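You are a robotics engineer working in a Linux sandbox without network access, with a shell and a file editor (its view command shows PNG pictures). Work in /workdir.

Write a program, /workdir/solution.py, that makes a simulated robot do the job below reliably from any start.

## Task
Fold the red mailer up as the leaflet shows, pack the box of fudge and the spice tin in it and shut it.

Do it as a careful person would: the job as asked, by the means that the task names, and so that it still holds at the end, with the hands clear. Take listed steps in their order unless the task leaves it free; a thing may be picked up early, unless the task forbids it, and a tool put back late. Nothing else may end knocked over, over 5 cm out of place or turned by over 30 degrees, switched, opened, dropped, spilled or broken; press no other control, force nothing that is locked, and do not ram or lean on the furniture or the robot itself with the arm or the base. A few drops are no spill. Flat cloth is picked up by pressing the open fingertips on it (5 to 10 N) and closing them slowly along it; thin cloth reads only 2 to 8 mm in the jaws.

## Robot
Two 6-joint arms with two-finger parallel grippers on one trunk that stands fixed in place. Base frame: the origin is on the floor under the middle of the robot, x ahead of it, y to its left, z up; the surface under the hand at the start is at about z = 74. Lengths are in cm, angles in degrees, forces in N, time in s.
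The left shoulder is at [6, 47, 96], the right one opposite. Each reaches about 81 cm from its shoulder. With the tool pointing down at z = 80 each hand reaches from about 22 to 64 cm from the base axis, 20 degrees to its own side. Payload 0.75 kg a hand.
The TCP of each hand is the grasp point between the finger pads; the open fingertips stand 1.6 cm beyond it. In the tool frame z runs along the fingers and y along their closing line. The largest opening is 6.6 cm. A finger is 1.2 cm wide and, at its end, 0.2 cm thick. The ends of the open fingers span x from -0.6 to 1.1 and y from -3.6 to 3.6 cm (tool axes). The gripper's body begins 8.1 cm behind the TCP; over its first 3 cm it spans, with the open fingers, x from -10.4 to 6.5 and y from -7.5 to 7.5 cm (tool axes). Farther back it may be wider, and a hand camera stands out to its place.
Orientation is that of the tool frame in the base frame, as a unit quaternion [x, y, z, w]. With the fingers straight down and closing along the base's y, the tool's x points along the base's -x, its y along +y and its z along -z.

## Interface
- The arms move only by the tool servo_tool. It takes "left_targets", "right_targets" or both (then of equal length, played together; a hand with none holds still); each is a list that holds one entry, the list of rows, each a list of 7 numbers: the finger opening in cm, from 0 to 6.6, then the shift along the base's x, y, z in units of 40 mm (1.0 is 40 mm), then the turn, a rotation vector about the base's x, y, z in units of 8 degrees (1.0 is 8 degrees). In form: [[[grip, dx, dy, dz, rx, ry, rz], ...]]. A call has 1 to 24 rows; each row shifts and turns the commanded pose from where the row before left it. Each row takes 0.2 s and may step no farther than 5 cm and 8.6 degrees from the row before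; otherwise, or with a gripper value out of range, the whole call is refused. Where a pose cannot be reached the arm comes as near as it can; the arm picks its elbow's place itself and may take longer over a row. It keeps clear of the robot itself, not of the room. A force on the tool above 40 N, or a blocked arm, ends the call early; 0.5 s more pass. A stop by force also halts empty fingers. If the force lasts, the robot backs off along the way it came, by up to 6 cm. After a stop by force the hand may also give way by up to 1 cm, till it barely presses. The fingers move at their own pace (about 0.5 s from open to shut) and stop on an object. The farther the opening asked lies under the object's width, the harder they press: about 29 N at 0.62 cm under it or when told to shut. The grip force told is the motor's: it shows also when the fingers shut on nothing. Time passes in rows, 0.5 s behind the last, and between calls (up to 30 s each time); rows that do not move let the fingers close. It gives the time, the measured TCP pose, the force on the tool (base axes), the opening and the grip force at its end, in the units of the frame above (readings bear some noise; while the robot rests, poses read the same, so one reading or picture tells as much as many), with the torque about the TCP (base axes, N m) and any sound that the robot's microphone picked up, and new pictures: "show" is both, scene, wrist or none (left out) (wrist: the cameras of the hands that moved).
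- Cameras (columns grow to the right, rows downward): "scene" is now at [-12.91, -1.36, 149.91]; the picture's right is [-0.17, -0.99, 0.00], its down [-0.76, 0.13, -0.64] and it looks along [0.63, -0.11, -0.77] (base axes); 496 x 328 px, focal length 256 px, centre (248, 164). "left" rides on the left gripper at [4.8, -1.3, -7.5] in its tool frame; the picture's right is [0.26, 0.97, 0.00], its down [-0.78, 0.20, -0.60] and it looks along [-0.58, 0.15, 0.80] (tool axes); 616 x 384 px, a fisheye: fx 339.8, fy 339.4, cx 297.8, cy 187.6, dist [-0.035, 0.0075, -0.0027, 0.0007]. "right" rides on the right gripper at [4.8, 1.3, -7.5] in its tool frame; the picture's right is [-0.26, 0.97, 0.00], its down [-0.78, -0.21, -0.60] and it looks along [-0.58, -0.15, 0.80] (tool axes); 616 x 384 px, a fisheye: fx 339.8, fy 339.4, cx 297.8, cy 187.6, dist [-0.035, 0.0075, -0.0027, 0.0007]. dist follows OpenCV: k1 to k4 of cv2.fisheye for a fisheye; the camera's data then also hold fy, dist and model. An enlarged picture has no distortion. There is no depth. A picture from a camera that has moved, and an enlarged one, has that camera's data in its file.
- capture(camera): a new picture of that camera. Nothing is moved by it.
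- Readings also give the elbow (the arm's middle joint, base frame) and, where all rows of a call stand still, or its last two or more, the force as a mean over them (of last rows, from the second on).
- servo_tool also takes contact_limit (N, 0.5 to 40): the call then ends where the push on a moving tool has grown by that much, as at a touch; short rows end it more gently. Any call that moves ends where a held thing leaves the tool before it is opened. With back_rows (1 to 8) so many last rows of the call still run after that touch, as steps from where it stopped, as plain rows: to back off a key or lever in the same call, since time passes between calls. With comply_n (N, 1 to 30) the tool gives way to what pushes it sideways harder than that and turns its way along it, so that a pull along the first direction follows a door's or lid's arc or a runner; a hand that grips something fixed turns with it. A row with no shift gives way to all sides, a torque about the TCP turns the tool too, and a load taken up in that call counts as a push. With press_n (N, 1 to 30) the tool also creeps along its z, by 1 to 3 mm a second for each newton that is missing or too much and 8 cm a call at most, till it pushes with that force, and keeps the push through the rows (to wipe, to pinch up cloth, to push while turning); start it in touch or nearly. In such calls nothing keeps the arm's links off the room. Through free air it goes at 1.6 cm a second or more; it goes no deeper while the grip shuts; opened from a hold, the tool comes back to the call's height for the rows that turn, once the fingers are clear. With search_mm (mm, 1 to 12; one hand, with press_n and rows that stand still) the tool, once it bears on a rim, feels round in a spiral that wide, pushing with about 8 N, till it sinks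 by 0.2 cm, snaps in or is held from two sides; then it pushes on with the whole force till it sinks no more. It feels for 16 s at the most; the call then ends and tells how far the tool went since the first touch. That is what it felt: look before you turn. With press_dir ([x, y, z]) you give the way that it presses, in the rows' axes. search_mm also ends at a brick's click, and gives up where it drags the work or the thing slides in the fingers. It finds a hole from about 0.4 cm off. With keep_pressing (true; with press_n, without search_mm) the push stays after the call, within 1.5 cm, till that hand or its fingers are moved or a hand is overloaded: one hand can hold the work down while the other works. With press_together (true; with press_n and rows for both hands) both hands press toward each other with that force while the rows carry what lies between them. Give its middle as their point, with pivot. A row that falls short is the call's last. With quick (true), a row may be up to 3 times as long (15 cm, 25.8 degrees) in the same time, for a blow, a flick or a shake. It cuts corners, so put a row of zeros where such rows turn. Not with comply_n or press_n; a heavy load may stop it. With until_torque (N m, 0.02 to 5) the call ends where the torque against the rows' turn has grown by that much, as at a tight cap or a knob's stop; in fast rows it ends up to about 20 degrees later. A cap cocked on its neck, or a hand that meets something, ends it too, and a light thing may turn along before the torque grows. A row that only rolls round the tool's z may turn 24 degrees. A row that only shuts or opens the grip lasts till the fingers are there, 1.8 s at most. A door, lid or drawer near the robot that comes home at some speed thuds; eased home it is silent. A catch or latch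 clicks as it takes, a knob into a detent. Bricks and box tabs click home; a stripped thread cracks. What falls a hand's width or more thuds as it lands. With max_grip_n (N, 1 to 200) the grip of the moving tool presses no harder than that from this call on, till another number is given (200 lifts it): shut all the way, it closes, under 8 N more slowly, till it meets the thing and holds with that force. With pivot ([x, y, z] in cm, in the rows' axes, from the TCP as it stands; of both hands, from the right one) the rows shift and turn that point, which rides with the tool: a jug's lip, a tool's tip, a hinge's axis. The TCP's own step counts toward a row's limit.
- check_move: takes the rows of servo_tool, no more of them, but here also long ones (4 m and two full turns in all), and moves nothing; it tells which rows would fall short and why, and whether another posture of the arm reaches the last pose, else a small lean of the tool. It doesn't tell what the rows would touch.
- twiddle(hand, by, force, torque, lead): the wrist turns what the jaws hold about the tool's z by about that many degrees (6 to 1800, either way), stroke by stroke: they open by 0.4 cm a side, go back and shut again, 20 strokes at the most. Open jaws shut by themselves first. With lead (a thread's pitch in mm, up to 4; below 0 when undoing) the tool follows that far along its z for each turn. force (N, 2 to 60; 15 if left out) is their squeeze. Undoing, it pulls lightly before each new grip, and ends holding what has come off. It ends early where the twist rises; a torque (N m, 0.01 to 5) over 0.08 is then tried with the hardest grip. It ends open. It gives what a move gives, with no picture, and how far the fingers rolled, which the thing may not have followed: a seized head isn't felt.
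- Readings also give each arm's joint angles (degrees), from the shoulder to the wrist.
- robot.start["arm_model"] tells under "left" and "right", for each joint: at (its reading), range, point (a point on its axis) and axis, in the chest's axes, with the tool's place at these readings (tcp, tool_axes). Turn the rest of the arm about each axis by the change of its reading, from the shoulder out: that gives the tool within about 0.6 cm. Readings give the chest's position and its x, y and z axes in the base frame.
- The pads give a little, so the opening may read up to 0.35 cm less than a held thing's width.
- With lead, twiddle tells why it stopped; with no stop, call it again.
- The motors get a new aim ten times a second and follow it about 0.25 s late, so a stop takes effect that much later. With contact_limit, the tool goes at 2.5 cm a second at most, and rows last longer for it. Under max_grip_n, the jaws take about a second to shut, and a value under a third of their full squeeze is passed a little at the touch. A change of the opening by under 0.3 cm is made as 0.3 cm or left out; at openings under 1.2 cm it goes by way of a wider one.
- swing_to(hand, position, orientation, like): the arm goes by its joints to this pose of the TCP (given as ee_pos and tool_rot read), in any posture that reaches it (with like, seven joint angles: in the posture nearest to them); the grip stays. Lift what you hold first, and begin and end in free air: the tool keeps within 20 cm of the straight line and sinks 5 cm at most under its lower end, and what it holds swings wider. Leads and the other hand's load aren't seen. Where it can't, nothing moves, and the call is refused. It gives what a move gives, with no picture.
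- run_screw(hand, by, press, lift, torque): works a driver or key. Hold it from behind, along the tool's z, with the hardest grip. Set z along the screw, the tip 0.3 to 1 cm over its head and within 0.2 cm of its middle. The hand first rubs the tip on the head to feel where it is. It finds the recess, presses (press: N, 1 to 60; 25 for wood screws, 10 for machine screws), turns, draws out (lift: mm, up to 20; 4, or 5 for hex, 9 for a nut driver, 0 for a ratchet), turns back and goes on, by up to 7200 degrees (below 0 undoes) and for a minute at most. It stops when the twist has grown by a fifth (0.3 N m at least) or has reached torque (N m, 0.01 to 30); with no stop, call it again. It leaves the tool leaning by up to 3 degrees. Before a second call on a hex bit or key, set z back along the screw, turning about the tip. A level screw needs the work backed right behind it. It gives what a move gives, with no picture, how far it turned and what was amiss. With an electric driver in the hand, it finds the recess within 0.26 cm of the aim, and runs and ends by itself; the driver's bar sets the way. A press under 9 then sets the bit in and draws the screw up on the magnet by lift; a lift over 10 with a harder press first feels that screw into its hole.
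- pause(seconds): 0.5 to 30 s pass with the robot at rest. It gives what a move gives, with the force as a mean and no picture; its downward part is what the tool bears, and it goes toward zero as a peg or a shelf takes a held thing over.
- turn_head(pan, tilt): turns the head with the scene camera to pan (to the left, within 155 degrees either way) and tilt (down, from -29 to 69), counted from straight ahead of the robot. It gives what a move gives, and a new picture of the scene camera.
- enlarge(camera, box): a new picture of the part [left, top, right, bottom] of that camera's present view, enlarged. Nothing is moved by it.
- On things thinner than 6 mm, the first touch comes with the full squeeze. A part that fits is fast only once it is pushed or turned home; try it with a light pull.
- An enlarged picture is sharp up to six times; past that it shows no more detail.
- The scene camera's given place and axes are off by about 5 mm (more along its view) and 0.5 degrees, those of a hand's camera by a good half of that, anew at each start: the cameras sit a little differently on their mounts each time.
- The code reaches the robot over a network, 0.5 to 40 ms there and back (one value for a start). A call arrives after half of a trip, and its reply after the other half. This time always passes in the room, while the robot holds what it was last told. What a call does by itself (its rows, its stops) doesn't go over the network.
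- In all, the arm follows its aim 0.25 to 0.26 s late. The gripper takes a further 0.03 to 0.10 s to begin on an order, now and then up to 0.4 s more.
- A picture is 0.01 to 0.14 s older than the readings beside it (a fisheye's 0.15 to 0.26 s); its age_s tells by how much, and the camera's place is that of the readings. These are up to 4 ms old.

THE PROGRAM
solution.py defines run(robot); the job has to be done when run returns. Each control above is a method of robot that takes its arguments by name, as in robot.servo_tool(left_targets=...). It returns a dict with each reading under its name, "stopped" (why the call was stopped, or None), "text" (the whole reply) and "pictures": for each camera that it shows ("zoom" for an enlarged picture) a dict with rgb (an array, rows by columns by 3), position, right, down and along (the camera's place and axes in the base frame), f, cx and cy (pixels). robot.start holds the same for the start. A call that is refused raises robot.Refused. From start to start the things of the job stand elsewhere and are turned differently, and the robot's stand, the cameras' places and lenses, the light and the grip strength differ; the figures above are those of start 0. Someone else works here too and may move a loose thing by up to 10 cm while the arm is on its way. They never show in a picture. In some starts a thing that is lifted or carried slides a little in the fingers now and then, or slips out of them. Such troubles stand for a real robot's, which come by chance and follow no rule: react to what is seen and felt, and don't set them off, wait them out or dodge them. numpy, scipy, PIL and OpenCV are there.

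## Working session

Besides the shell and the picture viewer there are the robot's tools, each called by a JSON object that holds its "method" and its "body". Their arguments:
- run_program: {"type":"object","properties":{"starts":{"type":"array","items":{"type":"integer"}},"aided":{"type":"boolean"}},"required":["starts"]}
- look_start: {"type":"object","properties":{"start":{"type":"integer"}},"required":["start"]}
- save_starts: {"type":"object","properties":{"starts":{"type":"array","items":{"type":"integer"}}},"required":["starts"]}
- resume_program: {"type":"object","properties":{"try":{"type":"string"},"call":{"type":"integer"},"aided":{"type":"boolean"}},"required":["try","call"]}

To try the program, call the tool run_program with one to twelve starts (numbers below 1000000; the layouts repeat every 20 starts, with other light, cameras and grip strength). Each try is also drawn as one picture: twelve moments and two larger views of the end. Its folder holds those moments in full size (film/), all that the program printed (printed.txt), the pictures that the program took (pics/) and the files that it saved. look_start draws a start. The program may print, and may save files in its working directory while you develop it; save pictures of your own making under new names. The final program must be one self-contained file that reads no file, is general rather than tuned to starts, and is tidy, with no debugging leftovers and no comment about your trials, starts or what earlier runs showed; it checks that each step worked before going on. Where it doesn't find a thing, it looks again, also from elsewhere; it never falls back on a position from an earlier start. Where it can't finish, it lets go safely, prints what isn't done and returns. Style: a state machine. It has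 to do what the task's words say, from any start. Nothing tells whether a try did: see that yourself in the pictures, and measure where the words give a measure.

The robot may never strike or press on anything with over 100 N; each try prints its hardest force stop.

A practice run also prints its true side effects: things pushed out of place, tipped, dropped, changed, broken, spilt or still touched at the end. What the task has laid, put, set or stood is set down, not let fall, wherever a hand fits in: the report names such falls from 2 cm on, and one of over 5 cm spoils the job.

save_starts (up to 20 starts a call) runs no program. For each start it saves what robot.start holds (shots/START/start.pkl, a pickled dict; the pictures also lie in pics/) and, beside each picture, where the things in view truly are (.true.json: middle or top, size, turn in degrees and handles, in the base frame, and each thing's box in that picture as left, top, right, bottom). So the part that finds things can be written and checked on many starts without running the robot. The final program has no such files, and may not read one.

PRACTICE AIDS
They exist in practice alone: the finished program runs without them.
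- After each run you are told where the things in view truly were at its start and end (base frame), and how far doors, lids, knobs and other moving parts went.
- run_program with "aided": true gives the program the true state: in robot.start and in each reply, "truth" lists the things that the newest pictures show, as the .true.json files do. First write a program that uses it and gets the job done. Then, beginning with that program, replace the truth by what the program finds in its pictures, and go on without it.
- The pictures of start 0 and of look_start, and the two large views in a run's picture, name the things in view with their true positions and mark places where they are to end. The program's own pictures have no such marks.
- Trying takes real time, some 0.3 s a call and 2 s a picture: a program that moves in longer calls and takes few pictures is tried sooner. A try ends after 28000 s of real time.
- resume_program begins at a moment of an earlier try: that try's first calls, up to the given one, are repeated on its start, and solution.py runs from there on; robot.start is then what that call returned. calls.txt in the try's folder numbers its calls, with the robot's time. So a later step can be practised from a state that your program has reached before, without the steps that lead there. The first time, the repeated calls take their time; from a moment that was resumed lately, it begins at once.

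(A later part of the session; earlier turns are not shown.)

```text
truly, parts that move: red mailer right inner wall turns from 90 (shut) to 0 (open) degrees: 0 at the start, -0.1 to 109.6 on the way, 98.4 at the end; red mailer right wall top turns from 90 (shut) to 0 (open) degrees: 0 at the start, -0.1 to 99.6 on the way, 80.9 at the end; red mailer right outer wall turns from 90 (shut) to 0 (open) degrees: -0 at the start, -0.9 to 90.5 on the way, 89.7 at the end; red mailer right back ear turns from 90 (shut) to 0 (open) degrees: 0 at the start, 0 to 168.2 on the way, 89.6 at the end; red mailer left outer wall turns from 90 (shut) to 0 (open) degrees: -0 at the start, -1.5 to 90.4 on the way, 89.6 at the end; red mailer left wall top turns from 90 (shut) to 0 (open) degrees: 0 at the start, -3 to 98.9 on the way, 85.5 at the end; red mailer right lid wing turns from 90 (shut) to 0 (open) degrees: 0 at the start, 0 to 172 on the way, 102.8 at the end; red mailer left front ear turns from 90 (shut) to 0 (open) degrees: -0 at the start, -28.6 to 172 on the way, 89.5 at the end

start 179: the program ran to its end; ended at 1187 s after 700 calls; force stops 0; side effects: none; picture: runs/059_start179/film.png
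truly, at the start (base frame, cm): red mailer middle [28.2, 21.5, 74.1], turned -79.0 degrees; box of fudge middle [31.6, -6.5, 74.9], turned -3.0 degrees; red mailer inside top [28.6, 21.6, 74.3], turned -79.0 degrees; spice tin middle [50.5, -0.5, 74.9], turned 63.0 degrees; red mailer left back ear middle [34.5, 33.8, 74.1], turned to 0.0 degrees (shut 90.0, open 0.0); red mailer left lid wing middle [43.2, 34.6, 74.1], turned to 0.0 degrees (shut 90.0, open 0.0); red mailer left wall top middle [25.3, 36.9, 74.1], turned to 0.0 degrees (shut 90.0, open 0.0); red mailer left inner wall middle [24.6, 40.4, 74.1], turned to 0.0 degrees (shut 90.0, open 0.0); red mailer left outer wall middle [25.9, 33.4, 74.1], turned to -0.0 degrees (shut 90.0, open 0.0); red mailer right inner wall middle [31.7, 2.6, 74.1], turned to 0.0 degrees (shut 90.0, open 0.0); red mailer back wall middle [36.7, 23.1, 74.1], turned to -0.0 degrees (shut 90.0, open 0.0); red mailer lid middle [45.0, 24.7, 74.1], turned to -0.0 degrees (shut 90.0, open 0.0); red mailer right wall top middle [31.1, 6.1, 74.1], turned to 0.0 degrees (shut 90.0, open 0.0); red mailer right outer wall middle [30.4, 9.6, 74.1], turned to -0.0 degrees (shut 90.0, open 0.0); red mailer left front ear middle [17.8, 30.6, 74.1], turned to -0.0 degrees (shut 90.0, open 0.0); red mailer right front ear middle [21.8, 9.2, 74.1], turned to -0.0 degrees (shut 90.0, open 0.0)
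truly, at the end (base frame, cm): red mailer middle [34.8, 6.3, 74.1], turned -102.0 degrees; box of fudge middle [35.8, 10.1, 75.2], turned 168.0 degrees; spice tin middle [34.6, 4.4, 75.2], turned 83.0 degrees; red mailer left wall top middle [36.5, 14.7, 80.7], turned to 82.5 degrees (shut 90.0, open 0.0); red mailer left front ear middle [33.5, 15.3, 77.3], turned to 89.5 degrees (shut 90.0, open 0.0); red mailer left outer wall middle [36.6, 15.0, 77.4], turned to 89.6 degrees (shut 90.0, open 0.0); red mailer left inner wall middle [36.4, 14.3, 77.5], turned to 96.8 degrees (shut 90.0, open 0.0); red mailer left lid wing middle [36.5, 13.8, 78.0], turned to 91.6 degrees (shut 90.0, open 0.0); red mailer right wall top middle [33.0, -2.0, 80.7], turned to 80.6 degrees (shut 90.0, open 0.0); red mailer left back ear middle [39.4, 14.1, 77.2], turned to 89.5 degrees (shut 90.0, open 0.0); red mailer right outer wall middle [32.9, -2.3, 77.4], turned to 89.7 degrees (shut 90.0, open 0.0); red mailer right back ear middle [35.9, -2.6, 77.2], turned to 89.7 degrees (shut 90.0, open 0.0); red mailer right inner wall middle [33.1, -1.6, 77.6], turned to 98.7 degrees (shut 90.0, open 0.0); red mailer right front ear middle [30.0, -1.4, 77.3], turned to 89.5 degrees (shut 90.0, open 0.0); red mailer right lid wing middle [33.4, -0.7, 78.1], turned to 103.2 degrees (shut 90.0, open 0.0); red mailer lid middle [34.8, 6.3, 80.4], turned to 91.5 degrees (shut 90.0, open 0.0)
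truly, parts that move: red mailer left back ear turns from 90 (shut) to 0 (open) degrees: 0 at the start, 0 to 164.2 on the way, 89.5 at the end; red mailer left lid wing turns from 90 (shut) to 0 (open) degrees: 0 at the start, 0 to 172 on the way, 91.6 at the end; red mailer left wall top turns from 90 (shut) to 0 (open) degrees: 0 at the start, -0.7 to 97.9 on the way, 82.5 at the end; red mailer left inner wall turns from 90 (shut) to 0 (open) degrees: 0 at the start, 0 to 109.5 on the way, 96.8 at the end; red mailer left outer wall turns from 90 (shut) to 0 (open) degrees: -0 at the start, -0.6 to 90.2 on the way, 89.6 at the end; red mailer right inner wall turns from 90 (shut) to 0 (open) degrees: 0 at the start, 0 to 99 on the way, 98.7 at the end; red mailer back wall turns from 90 (shut) to 0 (open) degrees: -0 at the start, -0 to 91.2 on the way, 91.1 at the end; red mailer lid turns from 90 (shut) to 0 (open) degrees: -0 at the start, -2.8 to 91.5 on the way, 91.5 at the end
```

```bash
cd /workdir; cat dev/l.sh; W=220 dev/l.sh 059_start160 shut_lid | head -120
```

```text
#!/bin/bash
# l.sh RUNDIR [from-mark [to-mark]]: log without noise
f=/workdir/runs/$1/log.txt
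if [ -n "$3" ]; then sed -n "/MARK $2/,/MARK $3/p" $f; elif [ -n "$2" ]; then sed -n "/MARK $2/,\$p" $f; else cat $f; fi | grep -v -e '^  File' -e '^ t=[0-9.]*$' -e '^    [a-zA-Z~^(]' -e '^     *[~^]' -e '^      risen' -e '   touch' -e 'height corr' -e 'held thing left' -e '^   .servo_tool' | sed -e 's/ e([-0-9. ]*)//g' -e 's/ mis=0.0[0-9]//' -e 's/\.0, /, /g' | cut -c1-${W:-220}
#### MARK shut_lid t 934.0 call 568 wall 2390 cpu 23 (35.4 -0.2 -84.5)
   look  35.56 -0.43 -83.9 moved 0.17 -0.20 0.7 n=[218]  ERR 0.06 -0.53 0.1  || dge=(35.5, 3.7, 75.3, 7, 0) || tin=(36.2, -2.6, 75.3, -126, 0) || M=(35.5, 0.1, 74.2, -84, 0) | outer L 90.2
carried t=951.6 | l (35.56 16.62 3.90) F(3 -3 -1) g0.84 | r (31.00 -21.93 20.04) F(1 1 -1) g0.00 || dge=(35.9, 12, 75.3, -5, 0) || tin=(35.4, 5.6, 75.3, -137, 0) || M=(35.3, 8.4, 74.2, -95, 0) | inner L 95.9 | outer L 89
   look  35.24 8.04 -96.0 moved -0.26 0.04 -1.0 n=[255]  ERR -0.06 -0.36 -1.0  || dge=(35.9, 12, 75.2, -5, 0) || tin=(35.4, 5.6, 75.2, -137, 0) || M=(35.3, 8.4, 74.1, -95, 0) | inner L 94.8
lid held t=978.5 | l (41.05 12.47 12.79) F(2 -0 -0) g0.17 | r (31.03 -21.91 20.25) F(2 1 -0) g0.00 || dge=(35.8, 12, 75.3, -5, 0) || tin=(35.3, 5.6, 75.3, -137, 0) || M=(35.2, 8.4, 74.2, -95, 0) | back 89.8
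   look  35.13 8.02 -95.6 moved -0.10 -0.02 0.4 n=[225]  ERR -0.07 -0.38 -0.6 
sweeping t=991.2 | l (40.86 12.37 12.90) F(-0 2 -1) g0.17 | r (39.91 -4.35 12.49) F(4 -0 -4) g5.42 || dge=(35.6, 12.1, 75.3, -7, 0) || tin=(34.9, 5.7, 75.3, -139, 0) || M=(34.9, 8.6, 74.2, -97, 0) | wing R 24.3
   look  34.87 8.21 -97.4 moved -0.27 0.20 -1.8 n=[202]  ERR -0.03 -0.39 -0.4 lid -1/0.0
sweeping t=992.8 | r (38.63 -2.77 12.59) F(-2 -4 1) g6.16 || dge=(35.6, 12.2, 75.3, -7, 0) || tin=(34.7, 5.8, 75.3, -140, 0) || M=(34.7, 8.6, 74.2, -98, 0) | wing R 53.4
   look  34.69 8.25 -98.4 moved -0.17 0.03 -1.0 n=[214]  ERR -0.01 -0.35 -0.4 lid -1/-0.1
sweeping t=994.6 | r (37.89 -0.92 12.95) F(-2 -4 2) g6.16 || dge=(35.6, 12.1, 75.3, -7, 0) || tin=(34.9, 5.8, 75.3, -139, 0) || M=(34.8, 8.6, 74.2, -97, 0) | wing R 82.2
   look  34.84 8.28 -97.9 moved 0.15 0.03 0.5 n=[223]  ERR 0.04 -0.32 -0.9 lid -1/-0.2
wing pinched t=998.3 | l (40.96 12.48 12.91) F(0 2 0) g0.17 | r (39.50 2.57 12.81) F(2 -2 -1) g0.56 || dge=(35.7, 12.1, 75.3, -6, 1) || tin=(35, 5.8, 75.3, -138, 1) || M=(35, 8.6, 74.2, -97, 1) | wing R 172.0
lid left t=1001.6 | l (42.49 23.18 12.88) F(-3 -0 0) g3.99 | r (39.25 2.70 12.79) F(1 0 -3) g0.56 || dge=(35.6, 12.3, 75.3, -8, 0) || tin=(34.7, 6, 75.3, -140, 0) || M=(34.8, 8.8, 74.2, -99, 0) | lid -0.7
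   look  34.79 8.53 -99.0 moved -0.04 0.25 -1.2 n=[248]  ERR -0.01 -0.27 -0.0 
sweeping t=1006.8 | l (42.53 19.36 12.79) F(5 1 -2) g5.35 | r (38.99 2.86 12.83) F(0 -0 -2) g0.56 || dge=(34.9, 12.3, 75.3, -5, 0) || tin=(34.3, 6, 75.4, -138, 0) || M=(34.2, 8.8, 74.2, -96, 0) | wing L 22.7
   look  34.27 8.54 -96.8 moved -0.52 0.01 2.3 n=[221]  ERR 0.07 -0.26 -0.8 lid -1/-0.8
sweeping t=1008.6 | l (40.65 18.43 12.79) F(5 1 -2) g6.16 || dge=(34.3, 12.2, 75.3, -3, 1) || tin=(34, 5.8, 75.4, -135, 1) || M=(33.8, 8.6, 74.2, -93, 1) | lid -1.3 | wing L 48.7
   look  33.79 8.34 -93.6 moved -0.48 -0.20 3.2 n=[216]  ERR -0.01 -0.26 -0.6 lid -2/-1.3
sweeping t=1010.7 | l (38.91 16.72 12.81) F(2 0 -2) g6.16 || dge=(34.8, 12.2, 75.3, -5, 1) || tin=(34.3, 5.9, 75.4, -137, 1) || M=(34.1, 8.7, 74.2, -95, 1) | wing L 85.9
   look  34.17 8.44 -95.9 moved 0.37 0.10 -2.2 n=[195]  ERR 0.07 -0.26 -0.9 lid -2/-1.3
wing pinched t=1014.9 | l (40.24 12.85 12.87) F(4 0 0) g0.59 | r (39.09 2.75 12.85) F(-0 -0 -2) g0.56 || dge=(34.9, 12.3, 75.3, -6, 1) || tin=(34.3, 5.9, 75.4, -138, 1) || M=(34.2, 8.7, 74.3, -96, 1) | wing L 172.0
lid left t=1018.5 | l (40.81 22.60 12.85) F(-3 -0 1) g4.97 || dge=(35.4, 12.4, 75.3, -8, 1) || tin=(34.5, 6.1, 75.4, -140, 1) || M=(34.6, 8.9, 74.3, -98, 1) | wing L 91.9
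   look  34.63 8.67 -98.4 moved 0.46 0.23 -2.5 n=[217]  ERR 0.03 -0.23 -0.4 
flap t=1037.9 | l (38.59 7.50 16.08) F(4 -3 3) g3.46 | r (39.16 2.69 12.98) F(-2 0 -3) g0.53 || dge=(36, 12.5, 75.4, -11, 1) || tin=(34.8, 6.3, 75.5, -143, 1) || M=(35.1, 8.9, 74.3, -101, 1) | flap 111.2 | lid 0.8
   wedge lag (0.22 -0.10 0.25)
lid left t=1041.4 | r (37.47 -6.58 12.58) F(2 2 -4) g5.04 || dge=(36.1, 12.5, 75.2, -10, 0) || tin=(34.9, 6.3, 75.2, -143, 0) || M=(35.2, 9, 74.1, -100, 0) | flap 107.0 | lid 2.5 | wing R 103.5
   look  35.22 8.72 -100.6 moved 0.59 0.05 -2.3 n=[210]  ERR 0.02 -0.28 -0.6 
   look r 35.26 8.75 -100.5 moved 0.04 0.03 0.2 n=[173, 33] (0.26 -0.03 0.22) ERR 0.06 -0.25 -0.5  | flap 106.0
wall top held t=1052.5 | l (38.42 7.51 16.14) F(2 0 2) g3.39 | r (31.89 0.73 7.21) F(-4 -10 17) g0.49 || dge=(36.2, 12.8, 75.2, -10, 0) || tin=(35, 6.5, 75.2, -143, 0) || M=(35.3, 9.2, 74.1, -100, 0) | flap 104.5 | lid 3
   lead (0.09 0.35 -0.15)
lowering t=1060.8 | l (33.51 8.56 10.88) F(-1 -1 -0) g3.85 | r (31.99 0.90 7.19) F(-3 -7 15) g0.45 || dge=(36.3, 12.9, 75.2, -10, 0) || tin=(35.1, 6.7, 75.2, -143, 0) || M=(35.4, 9.4, 74.1, -100, 0) | back 91.2 | flap 11
   lead (0.09 0.35 -0.15)
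lowering t=1063.0 | l (33.22 8.64 9.43) F(-3 2 6) g4.38 | back ear R 90.7 | flap 113.4 | lid 56.8
   lead (0.09 0.35 -0.15)
lowering t=1065.4 | l (33.51 8.61 7.97) F(-5 4 5) g5.25 || dge=(36.3, 13, 75.2, -10, 0) || tin=(35.1, 6.7, 75.2, -144, 0) || M=(35.5, 9.4, 74.1, -100, 0) | back 90.5 | lid 66.3
INJECT t=1069.5 | l (34.28 8.21 12.80) F(-2 1 -1) g3.85 || dge=(36.6, 13, 75.2, -11, 0) || tin=(35.3, 6.7, 75.2, -145, 0) || M=(35.7, 9.4, 74.1, -101, 0) | back 89.5 | flap 104.1 | lid 40.0
INJECTED t=1075.6 | l (33.44 8.04 16.89) F(1 -1 -2) g6.58 | r (31.55 -1.34 10.10) F(2 4 -2) g0.49 | back ear R 89.5 | flap 67.9 | front ear R 89.5 | lid 34.9 | outer R 89.6
#### MARK press_home t 1086.2 call 645 wall 2807 cpu 27 (35.3 8.7 -100.5)
   look  35.67 9.07 -101.9 moved 0.42 0.32 -1.4 n=[148]  ERR -0.03 -0.33 -0.9 
lid seen 68 0.30 t=1086.2 | l (30.98 31.84 19.64) F(1 -1 -1) g6.58 | r (30.98 -21.75 19.89) F(3 3 -0) g0.49
pressed t=1112.8 | l (31.43 11.34 1.74) F(-2 0 2) g0.00 | r (30.89 -21.97 20.11) F(1 0 -0) g0.49 || dge=(40.2, 10.7, 75.2, -16, 0) || tin=(38.4, 4.2, 75.2, -149, 0) || M=(39.4, 6.6, 74.1, -106, 0) | flap 77.6 | lid 73.4
   poor fit [42] (0.16)
   look  39.42 6.24 -106.9 moved 3.75 -2.83 -5.0 n=[241]  ERR 0.02 -0.36 -0.9  || dge=(40.3, 10.7, 75.2, -16, 0) | flap 67.9
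lid seen 86 0.39 t=1116.3 | l (31.14 31.69 19.77) F(2 -2 -1) g0.00
Trouble at 'press the lid home': the lid did not stay down.
   at press_home
trouble t=1116.3
   look  39.42 6.25 -107.0 moved 0.01 0.00 -0.1 n=[239]  ERR 0.02 -0.35 -1.0 
#### MARK press_home t 1122.9 call 666 wall 2914 cpu 29 (39.4 6.2 -107.0)
   look  39.43 6.26 -106.9 moved 0.01 0.01 0.1 n=[244]  ERR 0.03 -0.34 -0.9 
lid seen 86 0.39 t=1122.9 | l (31.11 31.69 19.66) F(-1 1 1) g1.61 | r (31.00 -21.54 19.87) F(-2 -1 0) g2.10
pressed t=1149.8 | l (35.17 8.70 1.55) F(-1 1 2) g0.00 | r (31.08 -21.39 19.82) F(0 0 0) g2.10 || dge=(44, 8.8, 75.2, -18, 0) || tin=(41.3, 2.4, 75.2, -151, 0) || M=(42.9, 4.5, 74.1, -108, 0) | flap 71.7 | front 90.1 | l
   look  42.96 4.11 -109.4 moved 3.53 -2.15 -2.5 n=[243]  ERR -0.04 -0.39 -0.4  || dge=(44.1, 8.7, 75.2, -19, 0) || tin=(41.4, 2.3, 75.2, -151, 0) || M=(43, 4.5, 74.1, -109, 0) | flap 67.8 | lid 50.1
lid seen 50 0.54 t=1153.4 | l (31.08 31.69 19.99) F(2 -1 -0) g0.00
Trouble at 'press the lid home': the lid did not stay down.
   at press_home
trouble t=1153.4
   look  42.96 4.12 -109.6 moved -0.00 0.02 -0.2 n=[277]  ERR -0.04 -0.38 -0.6 lid 51/50.1
#### MARK press_home t 1159.8 call 685 wall 3011 cpu 30 (43.0 4.1 -109.6)
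   look  42.96 4.12 -109.6 moved 0.00 0.00 -0.0 n=[280]  ERR -0.04 -0.38 -0.6 
lid seen 50 0.52 t=1159.8 | l (31.12 31.64 19.79) F(-2 1 1) g1.61 | r (30.97 -21.86 19.84) F(2 2 -1) g3.71
#### MARK open_lid t 1161.5 call 688 wall 3015 cpu 31 (43.0 4.1 -109.6)
   look  42.95 4.11 -109.4 moved -0.01 -0.01 0.2 n=[267]  ERR -0.05 -0.39 -0.4 
lid seen 50 0.54 t=1161.5
   look r 43.03 4.09 -108.9 moved 0.08 -0.02 0.4 n=[241, 61] (-0.10 0.02 -0.21) ERR 0.03 -0.41 0.1  | back 90.7
wall top held t=1178.9 | l (31.23 31.49 19.80) F(-1 0 -1) g1.61 | r (38.94 -3.38 7.08) F(-4 -6 16) g0.35 || dge=(44.1, 8.9, 75.2, -19, 0) || tin=(41.5, 2.5, 75.2, -151, 0) || M=(43.1, 4.6, 74.1, -109, 0) | outer R 90.4
flap astride t=1188.6 | l (38.50 10.97 11.48) F(-1 1 -2) g3.39 || M=(43.1, 4.7, 74.1, -109, 0) | back ear R 90.2 | top L 84.7 | wing L 94.3
flap pinched t=1190.3 | l (38.60 10.86 11.62) F(2 0 -0) g0.17 | r (39.07 -3.38 7.07) F(-2 -5 15) g0.35 || dge=(44.1, 9, 75.2, -18, 0) || tin=(41.4, 2.6, 75.2, -151, 0) || M=(43, 4.7, 74.1, -108, 0) | flap 65.6 | lid 47.7
Trouble at 'tuck in the flap, which came out again': a way is out of the left hand's reach.
   at open_lid > bend_lid_back > follow
trouble t=1190.3
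   look  42.82 4.70 -109.5 moved -0.21 0.61 -0.5 n=[272]  ERR -0.08 -0.40 -0.5 lid 40/41.6, flap 71/67.8 || dge=(44, 9.4, 75.2, -19, 0) || tin=(41.2, 3, 75.2, -152, 0) || M=(42.9, 5.1, 74.1, -109, 0) | back ear R 89.5 | 
#### MARK open_lid t 1210.7 call 715 wall 3136 cpu 33 (42.8 4.7 -109.5)
   look  42.82 4.70 -109.4 moved -0.00 -0.01 0.1 n=[276]  ERR -0.08 -0.40 -0.4 
lid seen 92 0.30 t=1210.7 | l (31.01 31.70 19.57) F(4 -0 0) g1.78 | r (31.10 -21.51 20.42) F(3 2 -1) g1.96
#### MARK press_home t 1212.4 call 718 wall 3140 cpu 34 (42.8 4.7 -109.4)
   look  42.82 4.69 -109.4 moved -0.00 -0.00 -0.0 n=[273]  ERR -0.08 -0.41 -0.4 
lid seen 96 0.31 t=1212.4
pressed t=1239.4 | l (38.66 7.10 2.09) F(-3 2 6) g0.00 | r (31.02 -21.74 20.70) F(0 1 -0) g1.96 || dge=(47.2, 7.4, 75.2, -19, 0) || tin=(43.9, 1, 75.2, -152, 0) || M=(46, 3, 74.1, -109, 0) | flap 64.9 | front 91.2 | lid 
   look  45.97 2.53 -110.1 moved 3.15 -2.16 -0.7 n=[245]  ERR -0.13 -0.37 -1.1  || dge=(47.3, 7.3, 75.2, -19, 0) || M=(46.1, 2.9, 74.1, -109, 0) | flap 67.8 | lid 52.4
lid seen 52 0.46 t=1244.0 | l (31.33 31.66 19.94) F(2 -1 -0) g0.00
Trouble at 'press the lid home': the lid did not stay down.
   at press_home
trouble t=1244.0
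   look  46.00 2.52 -110.1 moved 0.03 -0.01 -0.0 n=[239]  ERR -0.10 -0.38 -1.1 
#### MARK press_home t 1250.3 call 738 wall 3236 cpu 35 (46.0 2.5 -110.1)
   look  46.01 2.52 -110.1 moved 0.00 0.00 0.0 n=[240]  ERR -0.09 -0.38 -1.1 
lid seen 52 0.45 t=1250.3 | l (31.28 31.63 19.79) F(-3 1 -0) g1.61 | r (31.16 -21.31 20.45) F(-1 -3 -0) g3.57
pressed t=1277.6 | l (41.80 4.85 2.61) F(-4 1 8) g0.00 | r (31.22 -21.12 20.43) F(-0 0 0) g3.57 || dge=(50.5, 6, 75.2, -18, 0) || tin=(46.7, -0.3, 75.2, -151, 0) || M=(49.4, 1.4, 74.1, -108, 0) | flap 62.3 | lid 85.1
   look  49.35 1.00 -109.3 moved 3.35 -1.52 0.8 n=[244]  ERR -0.15 -0.40 -1.3  || dge=(50.7, 6, 75.2, -18, 0) || tin=(46.8, -0.3, 75.2, -152, 0) || M=(49.5, 1.4, 74.1, -108, 0) | flap 67.8 | lid 52.8
lid seen 54 0.50 t=1282.6 | l (31.27 31.91 19.98) F(3 -2 0) g0.00
Trouble at 'press the lid home': the lid did not stay down.
   at press_home
trouble t=1282.6
   look  49.34 1.03 -109.5 moved -0.02 0.03 -0.1 n=[277]  ERR -0.16 -0.37 -1.5 lid 54/52.8
Not done: press the lid home, and all that follows.
END t 1287.7 calls 757 wall 3338
```

```bash
cd /workdir; cat src/k_lid.py; cat dev/e3.py
```

```text
# --------------------------------------------------------------------------
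# Shutting the lid
# --------------------------------------------------------------------------
class Closing(Moves):
    """Moves on the lid, its wings and its flap."""

    def hold_lid(self, side):
        """Pinch the standing lid from the side, over its flat wing."""
        hand = HAND_OF[side]
        ready, near, *hold = wing_sweep(self.mailer, side, ((8.5, 2.5, 5.0), (-2.8, 2.5, 5.0), (-2.8, 0.8, 1.6), (-2.8, 0.0, SHUT)))
        self.travel({hand: ready})
        self.rig.line(hand, near, step=1.5, free=True)
        self.rig.line(hand, *hold, step=0.5, settle=4, max_grip_n=200)
        self.note("lid held")
        self.check_pinch(hand, "the lid", 1)

    def fold_wing(self, side):
        """Sweep a wing over and pinch it to the lid; the box turns under the push, so the finger follows it by sight."""
        hand, name = HAND_OF[side], "wing " + side
        ready, behind = wing_sweep(self.mailer, side, ((8.0, -2.8, 1.5), WING_SWEEP[0]))
        self.travel({hand: ready})
        self.rig.line(hand, behind, step=1.5, free=True)
        for steps in (WING_SWEEP[1:4], WING_SWEEP[3:5], WING_SWEEP[4:6]):
            self.rig.line(hand, *wing_sweep(self.mailer, side, steps), step=0.8, settle=1)
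            self.expect({name: max(self.mailer.angles[name], np.degrees(np.arctan2(*steps[-1][1::-1])))})
            self.note("sweeping")
            self.look(slack=1.2, loose={"lid": 3})
        *rest, pinch = wing_sweep(self.mailer, side, WING_SWEEP[5:])
        self.rig.line(hand, *rest, step=0.8)
        self.rig.line(hand, pinch, step=0.5, settle=3, max_grip_n=200)
        self.note("wing pinched")
        self.check_pinch(hand, "the wing", 2)
        self.expect({name: 170.0})

    def leave_lid(self, side, *steps):
        self.rig.line(HAND_OF[side], *wing_sweep(self.mailer, side, steps), step=0.9, free=True)
        self.expect({"wing " + side: min(self.mailer.angles["wing " + side], 94.0)})
        self.note("lid left")

    def fold_flap(self):
        """With the lid held: sweep the flap over and keep it and the lid in a wedge."""
        beside, *sweep = flap_sweep(self.mailer)
        self.travel({"left": beside})
        self.rig.line("left", sweep[0], step=1.5, free=True)
        wide, snug = (wedge(self.mailer, 0.0, slack=slack) for slack in (2.0, 0.0))
        for part in (sweep[:4], sweep[3:5], sweep[4:], [sweep[-1], wide]):
            self.rig.follow({"left": through(part, 0.8)}, settle=1)
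        self.rig.line("left", snug, step=0.25, settle=1)
        self.expect({"flap": FLAP_ANGLE - 3})
        self.note("flap")
        print("   wedge lag", f1(self.rig["left"].pose[0] - snug[0], 2))  # dev
        if self.rig["left"].pose[0][2] > snug[0][2] + 0.6:
            raise Trouble("the flap did not fold far enough")

    def hold_wall_top(self):
        self.come_down({"right": moved(wall_top(self.mailer), 0.8 * self.mailer.axes[:, 0])}, above=1.5)
        self.look("right")
        self.rig.line("right", moved(wall_top(self.mailer), 1.2 * UP), moved(wall_top(self.mailer), 0.5 * UP), step=0.5, free=True)
        self.rig.press("right", 4)
        self.rig.press("right", 15, keep_pressing=True)
        self.note("wall top held")

    def leave_wall_top(self):
        arm = self.rig["right"]
        self.push_down("right", 3)
        self.rig.line("right", moved(arm.pose, -4 * arm.pose[1][:, 2]), step=0.8, free=True)

    def tuck_flap(self):
        """Lower the lid in the wedge till the flap is behind the front wall; returns by how much the command leads the hand."""
        m, lead = self.mailer, np.zeros(3)
        self.rig.follow({"left": [wedge(m, angle) for angle in range(4, 41, 4)]})
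        for flap in FLAP_ANGLE + np.array([0, 4, 8]):
            for angles in (range(42, 49, 3), range(51, 59, 2), range(59, TUCKED + 1, 2)):
                self.rig.follow({"left": [moved(wedge(m, angle, flap), lead) for angle in angles]}, settle=1)
                lead = self.rig.insist("left", wedge(m, angles[-1], flap), lead)
                print("   lead", f1(lead, 2))  # dev
                self.note("lowering")
            if self.rig["left"].pose[0][2] < wedge(m, TUCKED, flap)[0][2] + 0.9:
                return lead
            self.rig.follow({"left": [wedge(m, angle, flap) for angle in range(TUCKED - 3, 39, -3)]})
            lead = np.zeros(3)
        self.rig.follow({"left": [wedge(m, angle) for angle in range(36, -25, -4)]})
        self.expect({"lid": 3.0, "flap": 65.0})
        raise Trouble("something keeps the lid from going down")

    def lower_lid(self):
        """Tuck the flap in, let it go, and push the lid on down with the rear fingertip."""
        m, lead = self.mailer, self.tuck_flap()
        for steps in (((TUCKED, 5.5, -12, 5.6), (TUCKED + 3, 6.0, -6)), ((80, 6.4, 0), (88, 6.8, 6))):
            self.rig.line("left", *[moved(on_lid(m, *step), lead * UP) for step in steps], step=0.5)
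            self.note("shutting")
        self.leave_wall_top()
        self.note("shutting")
        self.rise("left", height=TABLE + 10.5)
        self.expect({"lid": 85.0, "flap": 92.0, "wing L": 90.0, "wing R": 90.0})

    def bend_lid_back(self):
        """Pinch the flap of a half-open lid, and bend the lid so far back that it stays upright."""
        m, lid = self.mailer, self.mailer.angles["lid"]
        flap = np.interp(lid, [46, 56], [72, 54])
        self.expect({"flap": flap})
        self.hold_wall_top()
        self.travel({"left": flap_pinch(m, lid, flap, -4.5, 3.4)})
        self.rig.line("left", flap_pinch(m, lid, flap, 2.2, 3.4), step=0.8, free=True)
        self.note("flap astride")
        self.rig.line("left", flap_pinch(m, lid, flap, 2.2, SHUT), settle=4, max_grip_n=200)
        self.note("flap pinched")
        self.check_pinch("left", "the flap", 1)
        self.rig.follow({"left": [flap_pinch(m, *angles, 2.2, SHUT) for angles in np.linspace((lid, flap), (-32, 80), 24)]})
        self.rig.call("pause", seconds=5)
        self.note("bent back")
        self.rig.follow({"left": [flap_pinch(m, *angles, 2.2, SHUT) for angles in np.linspace((-32, 80), (0, 62), 10)]})
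        self.rig.line("left", flap_pinch(m, 0, 62, 2.2, 2.6), flap_pinch(m, 0, 62, -4.5, 2.6), step=0.8, free=True)
        self.expect({"lid": 0.0, "flap": 62.0})
        self.leave_wall_top()
        self.note("reopened")

    def press_lid(self):
        """Press the lid home near its front edge."""
        arm = self.rig["left"]
        self.come_down({"left": lid_front(self.mailer)}, above=2.2, height=85.0)
        self.rig.line("left", moved(arm.target, -2.0 * UP), step=0.3)
        self.push_down("left", 6)
        self.push_down("left", 14, rows=10)
        self.rig.call("pause", seconds=15)
        self.note("pressed")
        self.let_go("left")
        self.expect({"lid": 90.0, "flap": 90.0})

    def see_lid(self):
        """The lid's angle by the white frame printed on it, or None where that is not seen."""
        self.look(slack=1.2)
        camera = self.eyes.zoom(self.mailer.at(0, 0, 5), 14)
        u, v = np.meshgrid(np.arange(-8.4, 8.45, 0.1), np.arange(-6.0, 6.05, 0.1))
        off_line = np.maximum(np.abs(u) - 6.68, np.abs(v) - 4.29)[12:-12, 12:-12].astype("f4")

        def likeness(angle, turn):
            R, t = self.mailer.changed((0, 0, turn), {"back": 90.0, "lid": angle}).panel_poses()["lid"]
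            rgb = np.nan_to_num(sample(camera["image"], project(camera, np.dstack([u, v + 17.14, 0 * u - CARD / 2]) @ R.T + t)))
            return np.nan_to_num(cv2.matchTemplate(rgb[..., 1] / (rgb[..., 0] + 1), np.exp(-(off_line / 0.15) ** 2), cv2.TM_CCOEFF_NORMED,
                                                   mask=(np.abs(off_line) < 0.55).astype("f4")), posinf=0).max()

        score, angle = max((likeness(angle, turn), angle) for angle in range(96, 42, -2) for turn in (-2, -1, 0, 1, 2))
        self.note(f"lid seen {angle} {score:.2f}")
        if score < 0.5:
            return None
        self.expect({"lid": float(angle)})
        return angle
WALL=9000; ATTEMPTS=5
PICTURES=('flap astride','bent back','reopened')
_lower=Closing.lower_lid; _see=Closing.see_lid; FAULT=[NUM%3]
def _lower2(self):
    if FAULT[0]==2 or globals().get('INJECTED'): return _lower(self)
    globals()['INJECTED']=1; m=self.mailer; self.tuck_flap()
    self.rig.follow({"left":[wedge(m,a) for a in range(64,39,-3)]}); self.note('INJECT')
    self.rig.line('left',moved(wedge(m,40),-1.2*m.axes[:,1]+0.5*UP,OPEN),step=0.4); self.rise('left',height=TABLE+16)
    self.leave_wall_top(); self.note('INJECTED')
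    self.expect({"lid": 85.0, "flap": 92.0, "wing L": 90.0, "wing R": 90.0})
def _see2(self):
    a=_see(self)
    if FAULT[0]==1: FAULT[0]=2; self.expect({'lid':85.0}); return None
    return a
Closing.lower_lid=_lower2; Closing.see_lid=_see2
```

```bash
cd /workdir; cat src/l_job.py
```

```text
# --------------------------------------------------------------------------
# The job as a state machine
# --------------------------------------------------------------------------
ATTEMPTS = 6
STANDING = {"lid": 4, "back": 1.5}


class Job(Folding, Packing, Closing):
    """Each state starts and ends with the hands free, checks its own result and names the next state."""

    def __init__(self, rig):
        super().__init__(rig)
        self.keep_out = None

    def survey(self):
        """find the mailer and the goods"""
        for pan in (3, 28, -22):
            blank = find_mailer(self.eyes.turn_head(pan, 54), Mailer(35, 10, -90), 180)
            if blank:
                break
        else:
            raise Trouble("did not find the mailer")
        self.mailer = self.eyes.calibrate(blank, ASIDE)
        view = self.eyes.overview()
        self.room, self.items = Room(view, self.mailer), {}
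        self.search([FUDGE, TIN])
        self.room = Room(view, self.mailer, self.items.values())
        self.plan = Plan(self.rig, self.room)
        return self.clear_table

    def make_room(self):
        """Set aside the goods that lie where the card or the fingers will pass."""
        for _ in range(9):
            self.find_goods()
            in_the_way = [item for item in self.items.values() if self.keep_out(item.points).min() < 1.0]
            if not in_the_way:
                self.withdraw(*HANDS)
                return
            self.shift(min(in_the_way, key=lambda item: from_shoulder("left", item.p)), self.keep_out)
        raise Trouble("could not make room for the mailer")

    def clear_table(self):
        """set the goods aside"""
        before, self.keep_out = self.mailer, Distances(self.plan.swept(self.mailer))
        self.make_room()
        self.look(slack=1.5)
        return self.front_wall if apart(before, self.mailer) < 2.0 else self.clear_table

    def front_wall(self):
        """fold the front wall up"""
        self.make_room()
        self.bring("front wall")
        self.pin(FRONT_PINS[0])
        self.pry("right", FRONT_EDGE)
        self.let_go("left")
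        self.look(slack=1.2, loose={"front": 8})
        self.pin(FRONT_PINS[1])
        self.crease("right", FRONT_WALL, FRONT_CREASE, 30)
        self.expect({"front ear L": -12.0, "front ear R": -12.0})
        self.let_go("left")
        self.withdraw("left")
        self.look(slack=1.2, loose={"front": 12, "front ear L": 5, "front ear R": 5})
        if self.mailer.angles["front"] < 60:
            raise Trouble("the front wall did not stay up")
        self.expect({"front": FRONT_REST})
        return self.front_ears

    def front_ears(self):
        """fold the front ears in"""
        if not self.rig["right"].can_reach(front_pinch(self.mailer, "R")):
            self.bring("left front ear")
        self.pinch_front_wall("R")
        self.carry(["right"], "left front ear")
        self.look(slack=1.2)
        self.fold_front_ear("L")
        self.look(loose={"front ear L": 10})
        self.pinch_front_wall("L")
        self.release_front_wall("R")
        self.carry(["left"], "right front ear")
        self.look(slack=1.2)
        self.fold_front_ear("R")
        self.carry(["left"], "back ears")
        self.release_front_wall("L")
        self.withdraw(*HANDS)
        self.look(slack=1.2, loose={"front ear L": 5, "front ear R": 10})
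        if min(self.mailer.angles["front ear " + side] for side in SIDES) < 75:
            raise Trouble("a front ear did not stay in")
        return self.back_ears

    def back_ears(self):
        """fold the back ears in"""
        self.make_room()
        for side, hand in reversed(HAND_OF.items()):
            fold = BACK_EARS[side]
            if self.mailer.angles[fold.name] < 75:
                self.bring("back ears")
                self.pin(EAR_PINS[side])
                self.pry(hand, fold)
                self.crease(hand, fold, EAR_CREASE, 3)
                self.let_go(OTHER[hand])
                self.withdraw(*HANDS)
                self.look(slack=1.2, loose={fold.name: 10})
                if self.mailer.angles[fold.name] < 75:
                    raise Trouble("a back ear did not stay in")
        return self.left_side

    def left_side(self):
        """fold the back wall and the left wall"""
        self.make_room()
        if self.mailer.angles["back"] < 25:
            self.bring("back ears")
            self.pinch_back_ears(FIRST_PINCHES)
            self.turn_back_wall(HANDS, BACK_HALFWAY, 8, BACK_HALFWAY + 1)
            self.carry(HANDS, "left side")
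            self.let_go("left", 2.4)
            self.look(slack=1.2, loose={"back": 4})
        else:
            self.look(slack=1.2, loose={"back": 20})
            self.bring("left side")
        self.pinch_back_ears({"L": SECOND_PINCH})
        self.let_go("right", 2.4)
        self.come_down({"right": astride(self.mailer, "R", CARD, 3.0, 0.4)}, above=0.5)
        self.stand_back_wall()
        self.let_go("left", 2.4, 88.0)
        self.expect({"back ear L": 93.0})
        heard = self.rig.clicks
        self.raise_side("L")
        self.roll_side("L")
        self.seat_wall("L", heard)
        self.let_go("right", 2.4)
        self.let_go("left", 2.4)
        self.withdraw(*HANDS)
        self.look(slack=1.5, loose=STANDING)
        return self.right_side

    def right_side(self):
        """fold the right wall"""
        self.make_room()
        self.bring("right side")
        self.come_down({"left": wall_pinch(self.mailer, "L", 0.8, 2.6)}, above=0.3, height=84.0)
        self.rig.line("left", wall_pinch(self.mailer, "L", 0.8, 1.5), step=0.3)
        self.clamp("left")
        self.check_pinch("left", "the left wall", 3)
        heard = self.rig.clicks
        self.raise_side("R")
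        self.roll_side("R")
        self.let_go("left", 2.4)
        self.seat_wall("R", heard)
        self.let_go("right", 2.4)
        self.withdraw(*HANDS)
        self.look(slack=1.5, loose=STANDING)
        return self.pack_goods

    def pack_goods(self):
        """pack the fudge and the tin"""
        for _ in range(14):
            self.packed |= {goods for goods in PACKED if goods not in {*self.items, *self.packed} and self.seen_in_box(goods)}
            if self.packed == set(PACKED):
                return self.shut_lid
            self.find_goods()
            item = next(self.items[goods] for goods in PACKED if goods in self.items)
            grasp = self.packing_grasp(item)
            if grasp is None:
                places = [self.mailer, *(self.box_for(hand) for hand in HANDS)]
                self.shift(item, Distances(grown(footprint([corners for m in places for corners in m.corners()]), 6.0)))
            elif self.box_for(grasp.hand) is not self.mailer:
                self.bring("pack " + grasp.hand)
            else:
                self.pack(grasp)
                self.withdraw(grasp.hand)
                self.look(slack=1.2, loose=STANDING)
        raise Trouble("could not pack the goods")

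    def shut_lid(self):
        """fold the wings and the flap in and shut the lid"""
        self.bring("lid")
        angles = self.mailer.angles
        self.expect({"back": 90.0, "lid": 0.0, "flap": min(angles["flap"], 55.0), "wing R": min(angles["wing R"], 100.0)})
        if angles["wing R"] < 80:
            self.hold_lid("L")
            self.look()
            self.fold_wing("R")
            self.leave_lid("L", (-2.8, 2.0, 4.0), (8.0, 2.0, 4.0))
        else:
            self.fold_wing("R")
        self.look()
        if angles["wing L"] < 80:
            self.fold_wing("L")
            self.leave_lid("L", *WING_LEAVING)
            self.look()
        self.fold_flap()
        self.leave_lid("R", *WING_LEAVING)
        self.look()
        self.hold_wall_top()
        self.lower_lid()
        self.withdraw(*HANDS)
        return self.press_home

    def press_home(self):
        """press the lid home"""
        if (self.see_lid() or 90) < FLAP_IN:
            return self.open_lid
        self.press_lid()
        self.withdraw(*HANDS)
        if (self.see_lid() or 0) < 84:
            raise Trouble("the lid did not stay down")
        return None

    def open_lid(self):
        """tuck in the flap, which came out again"""
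        if (self.see_lid() or 90) < FLAP_IN:
            self.bend_lid_back()
            self.withdraw(*HANDS)
            self.look(slack=1.2, loose=STANDING)
            return self.shut_lid
        return self.press_home

    def let_everything_go(self):
        """Put back what is carried, and take the hands away; one that holds the mailer goes last."""
        if self.load:
            self.put_back()
        for hand in sorted(HANDS, key=lambda hand: self.rig[hand].grip == SHUT):
            try:
                self.let_go(hand, min(OPEN, self.rig[hand].width + 1.6), 86.0)
            except Trouble:
                self.let_go(hand, OPEN, 86.0)
        if self.room:
            self.withdraw(*HANDS)

    def recover(self):
        """After a trouble: free the hands and see how things lie now."""
        try:
            self.let_everything_go()
            if self.room:
                self.look(slack=2.0, loose={name: 8 for name, angle in self.mailer.angles.items() if 0 < angle and abs(angle - 90) > 1.5})
        except Trouble as trouble:
            print(f"Trouble while letting go: {trouble}.")

    def run(self):
        state, visits = self.survey, Counter()
        while state:
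            visits[state] += 1
            if visits[state] > ATTEMPTS:
                print(f"Not done: {state.__doc__}, and all that follows.")
                return
            try:
                state = state()
            except Trouble as trouble:
                print(f"Trouble at '{state.__doc__}': {trouble}.")
                self.recover()
        print("The mailer is folded, packed and shut.")


def run(robot):
    Job(Rig(robot)).run()
```

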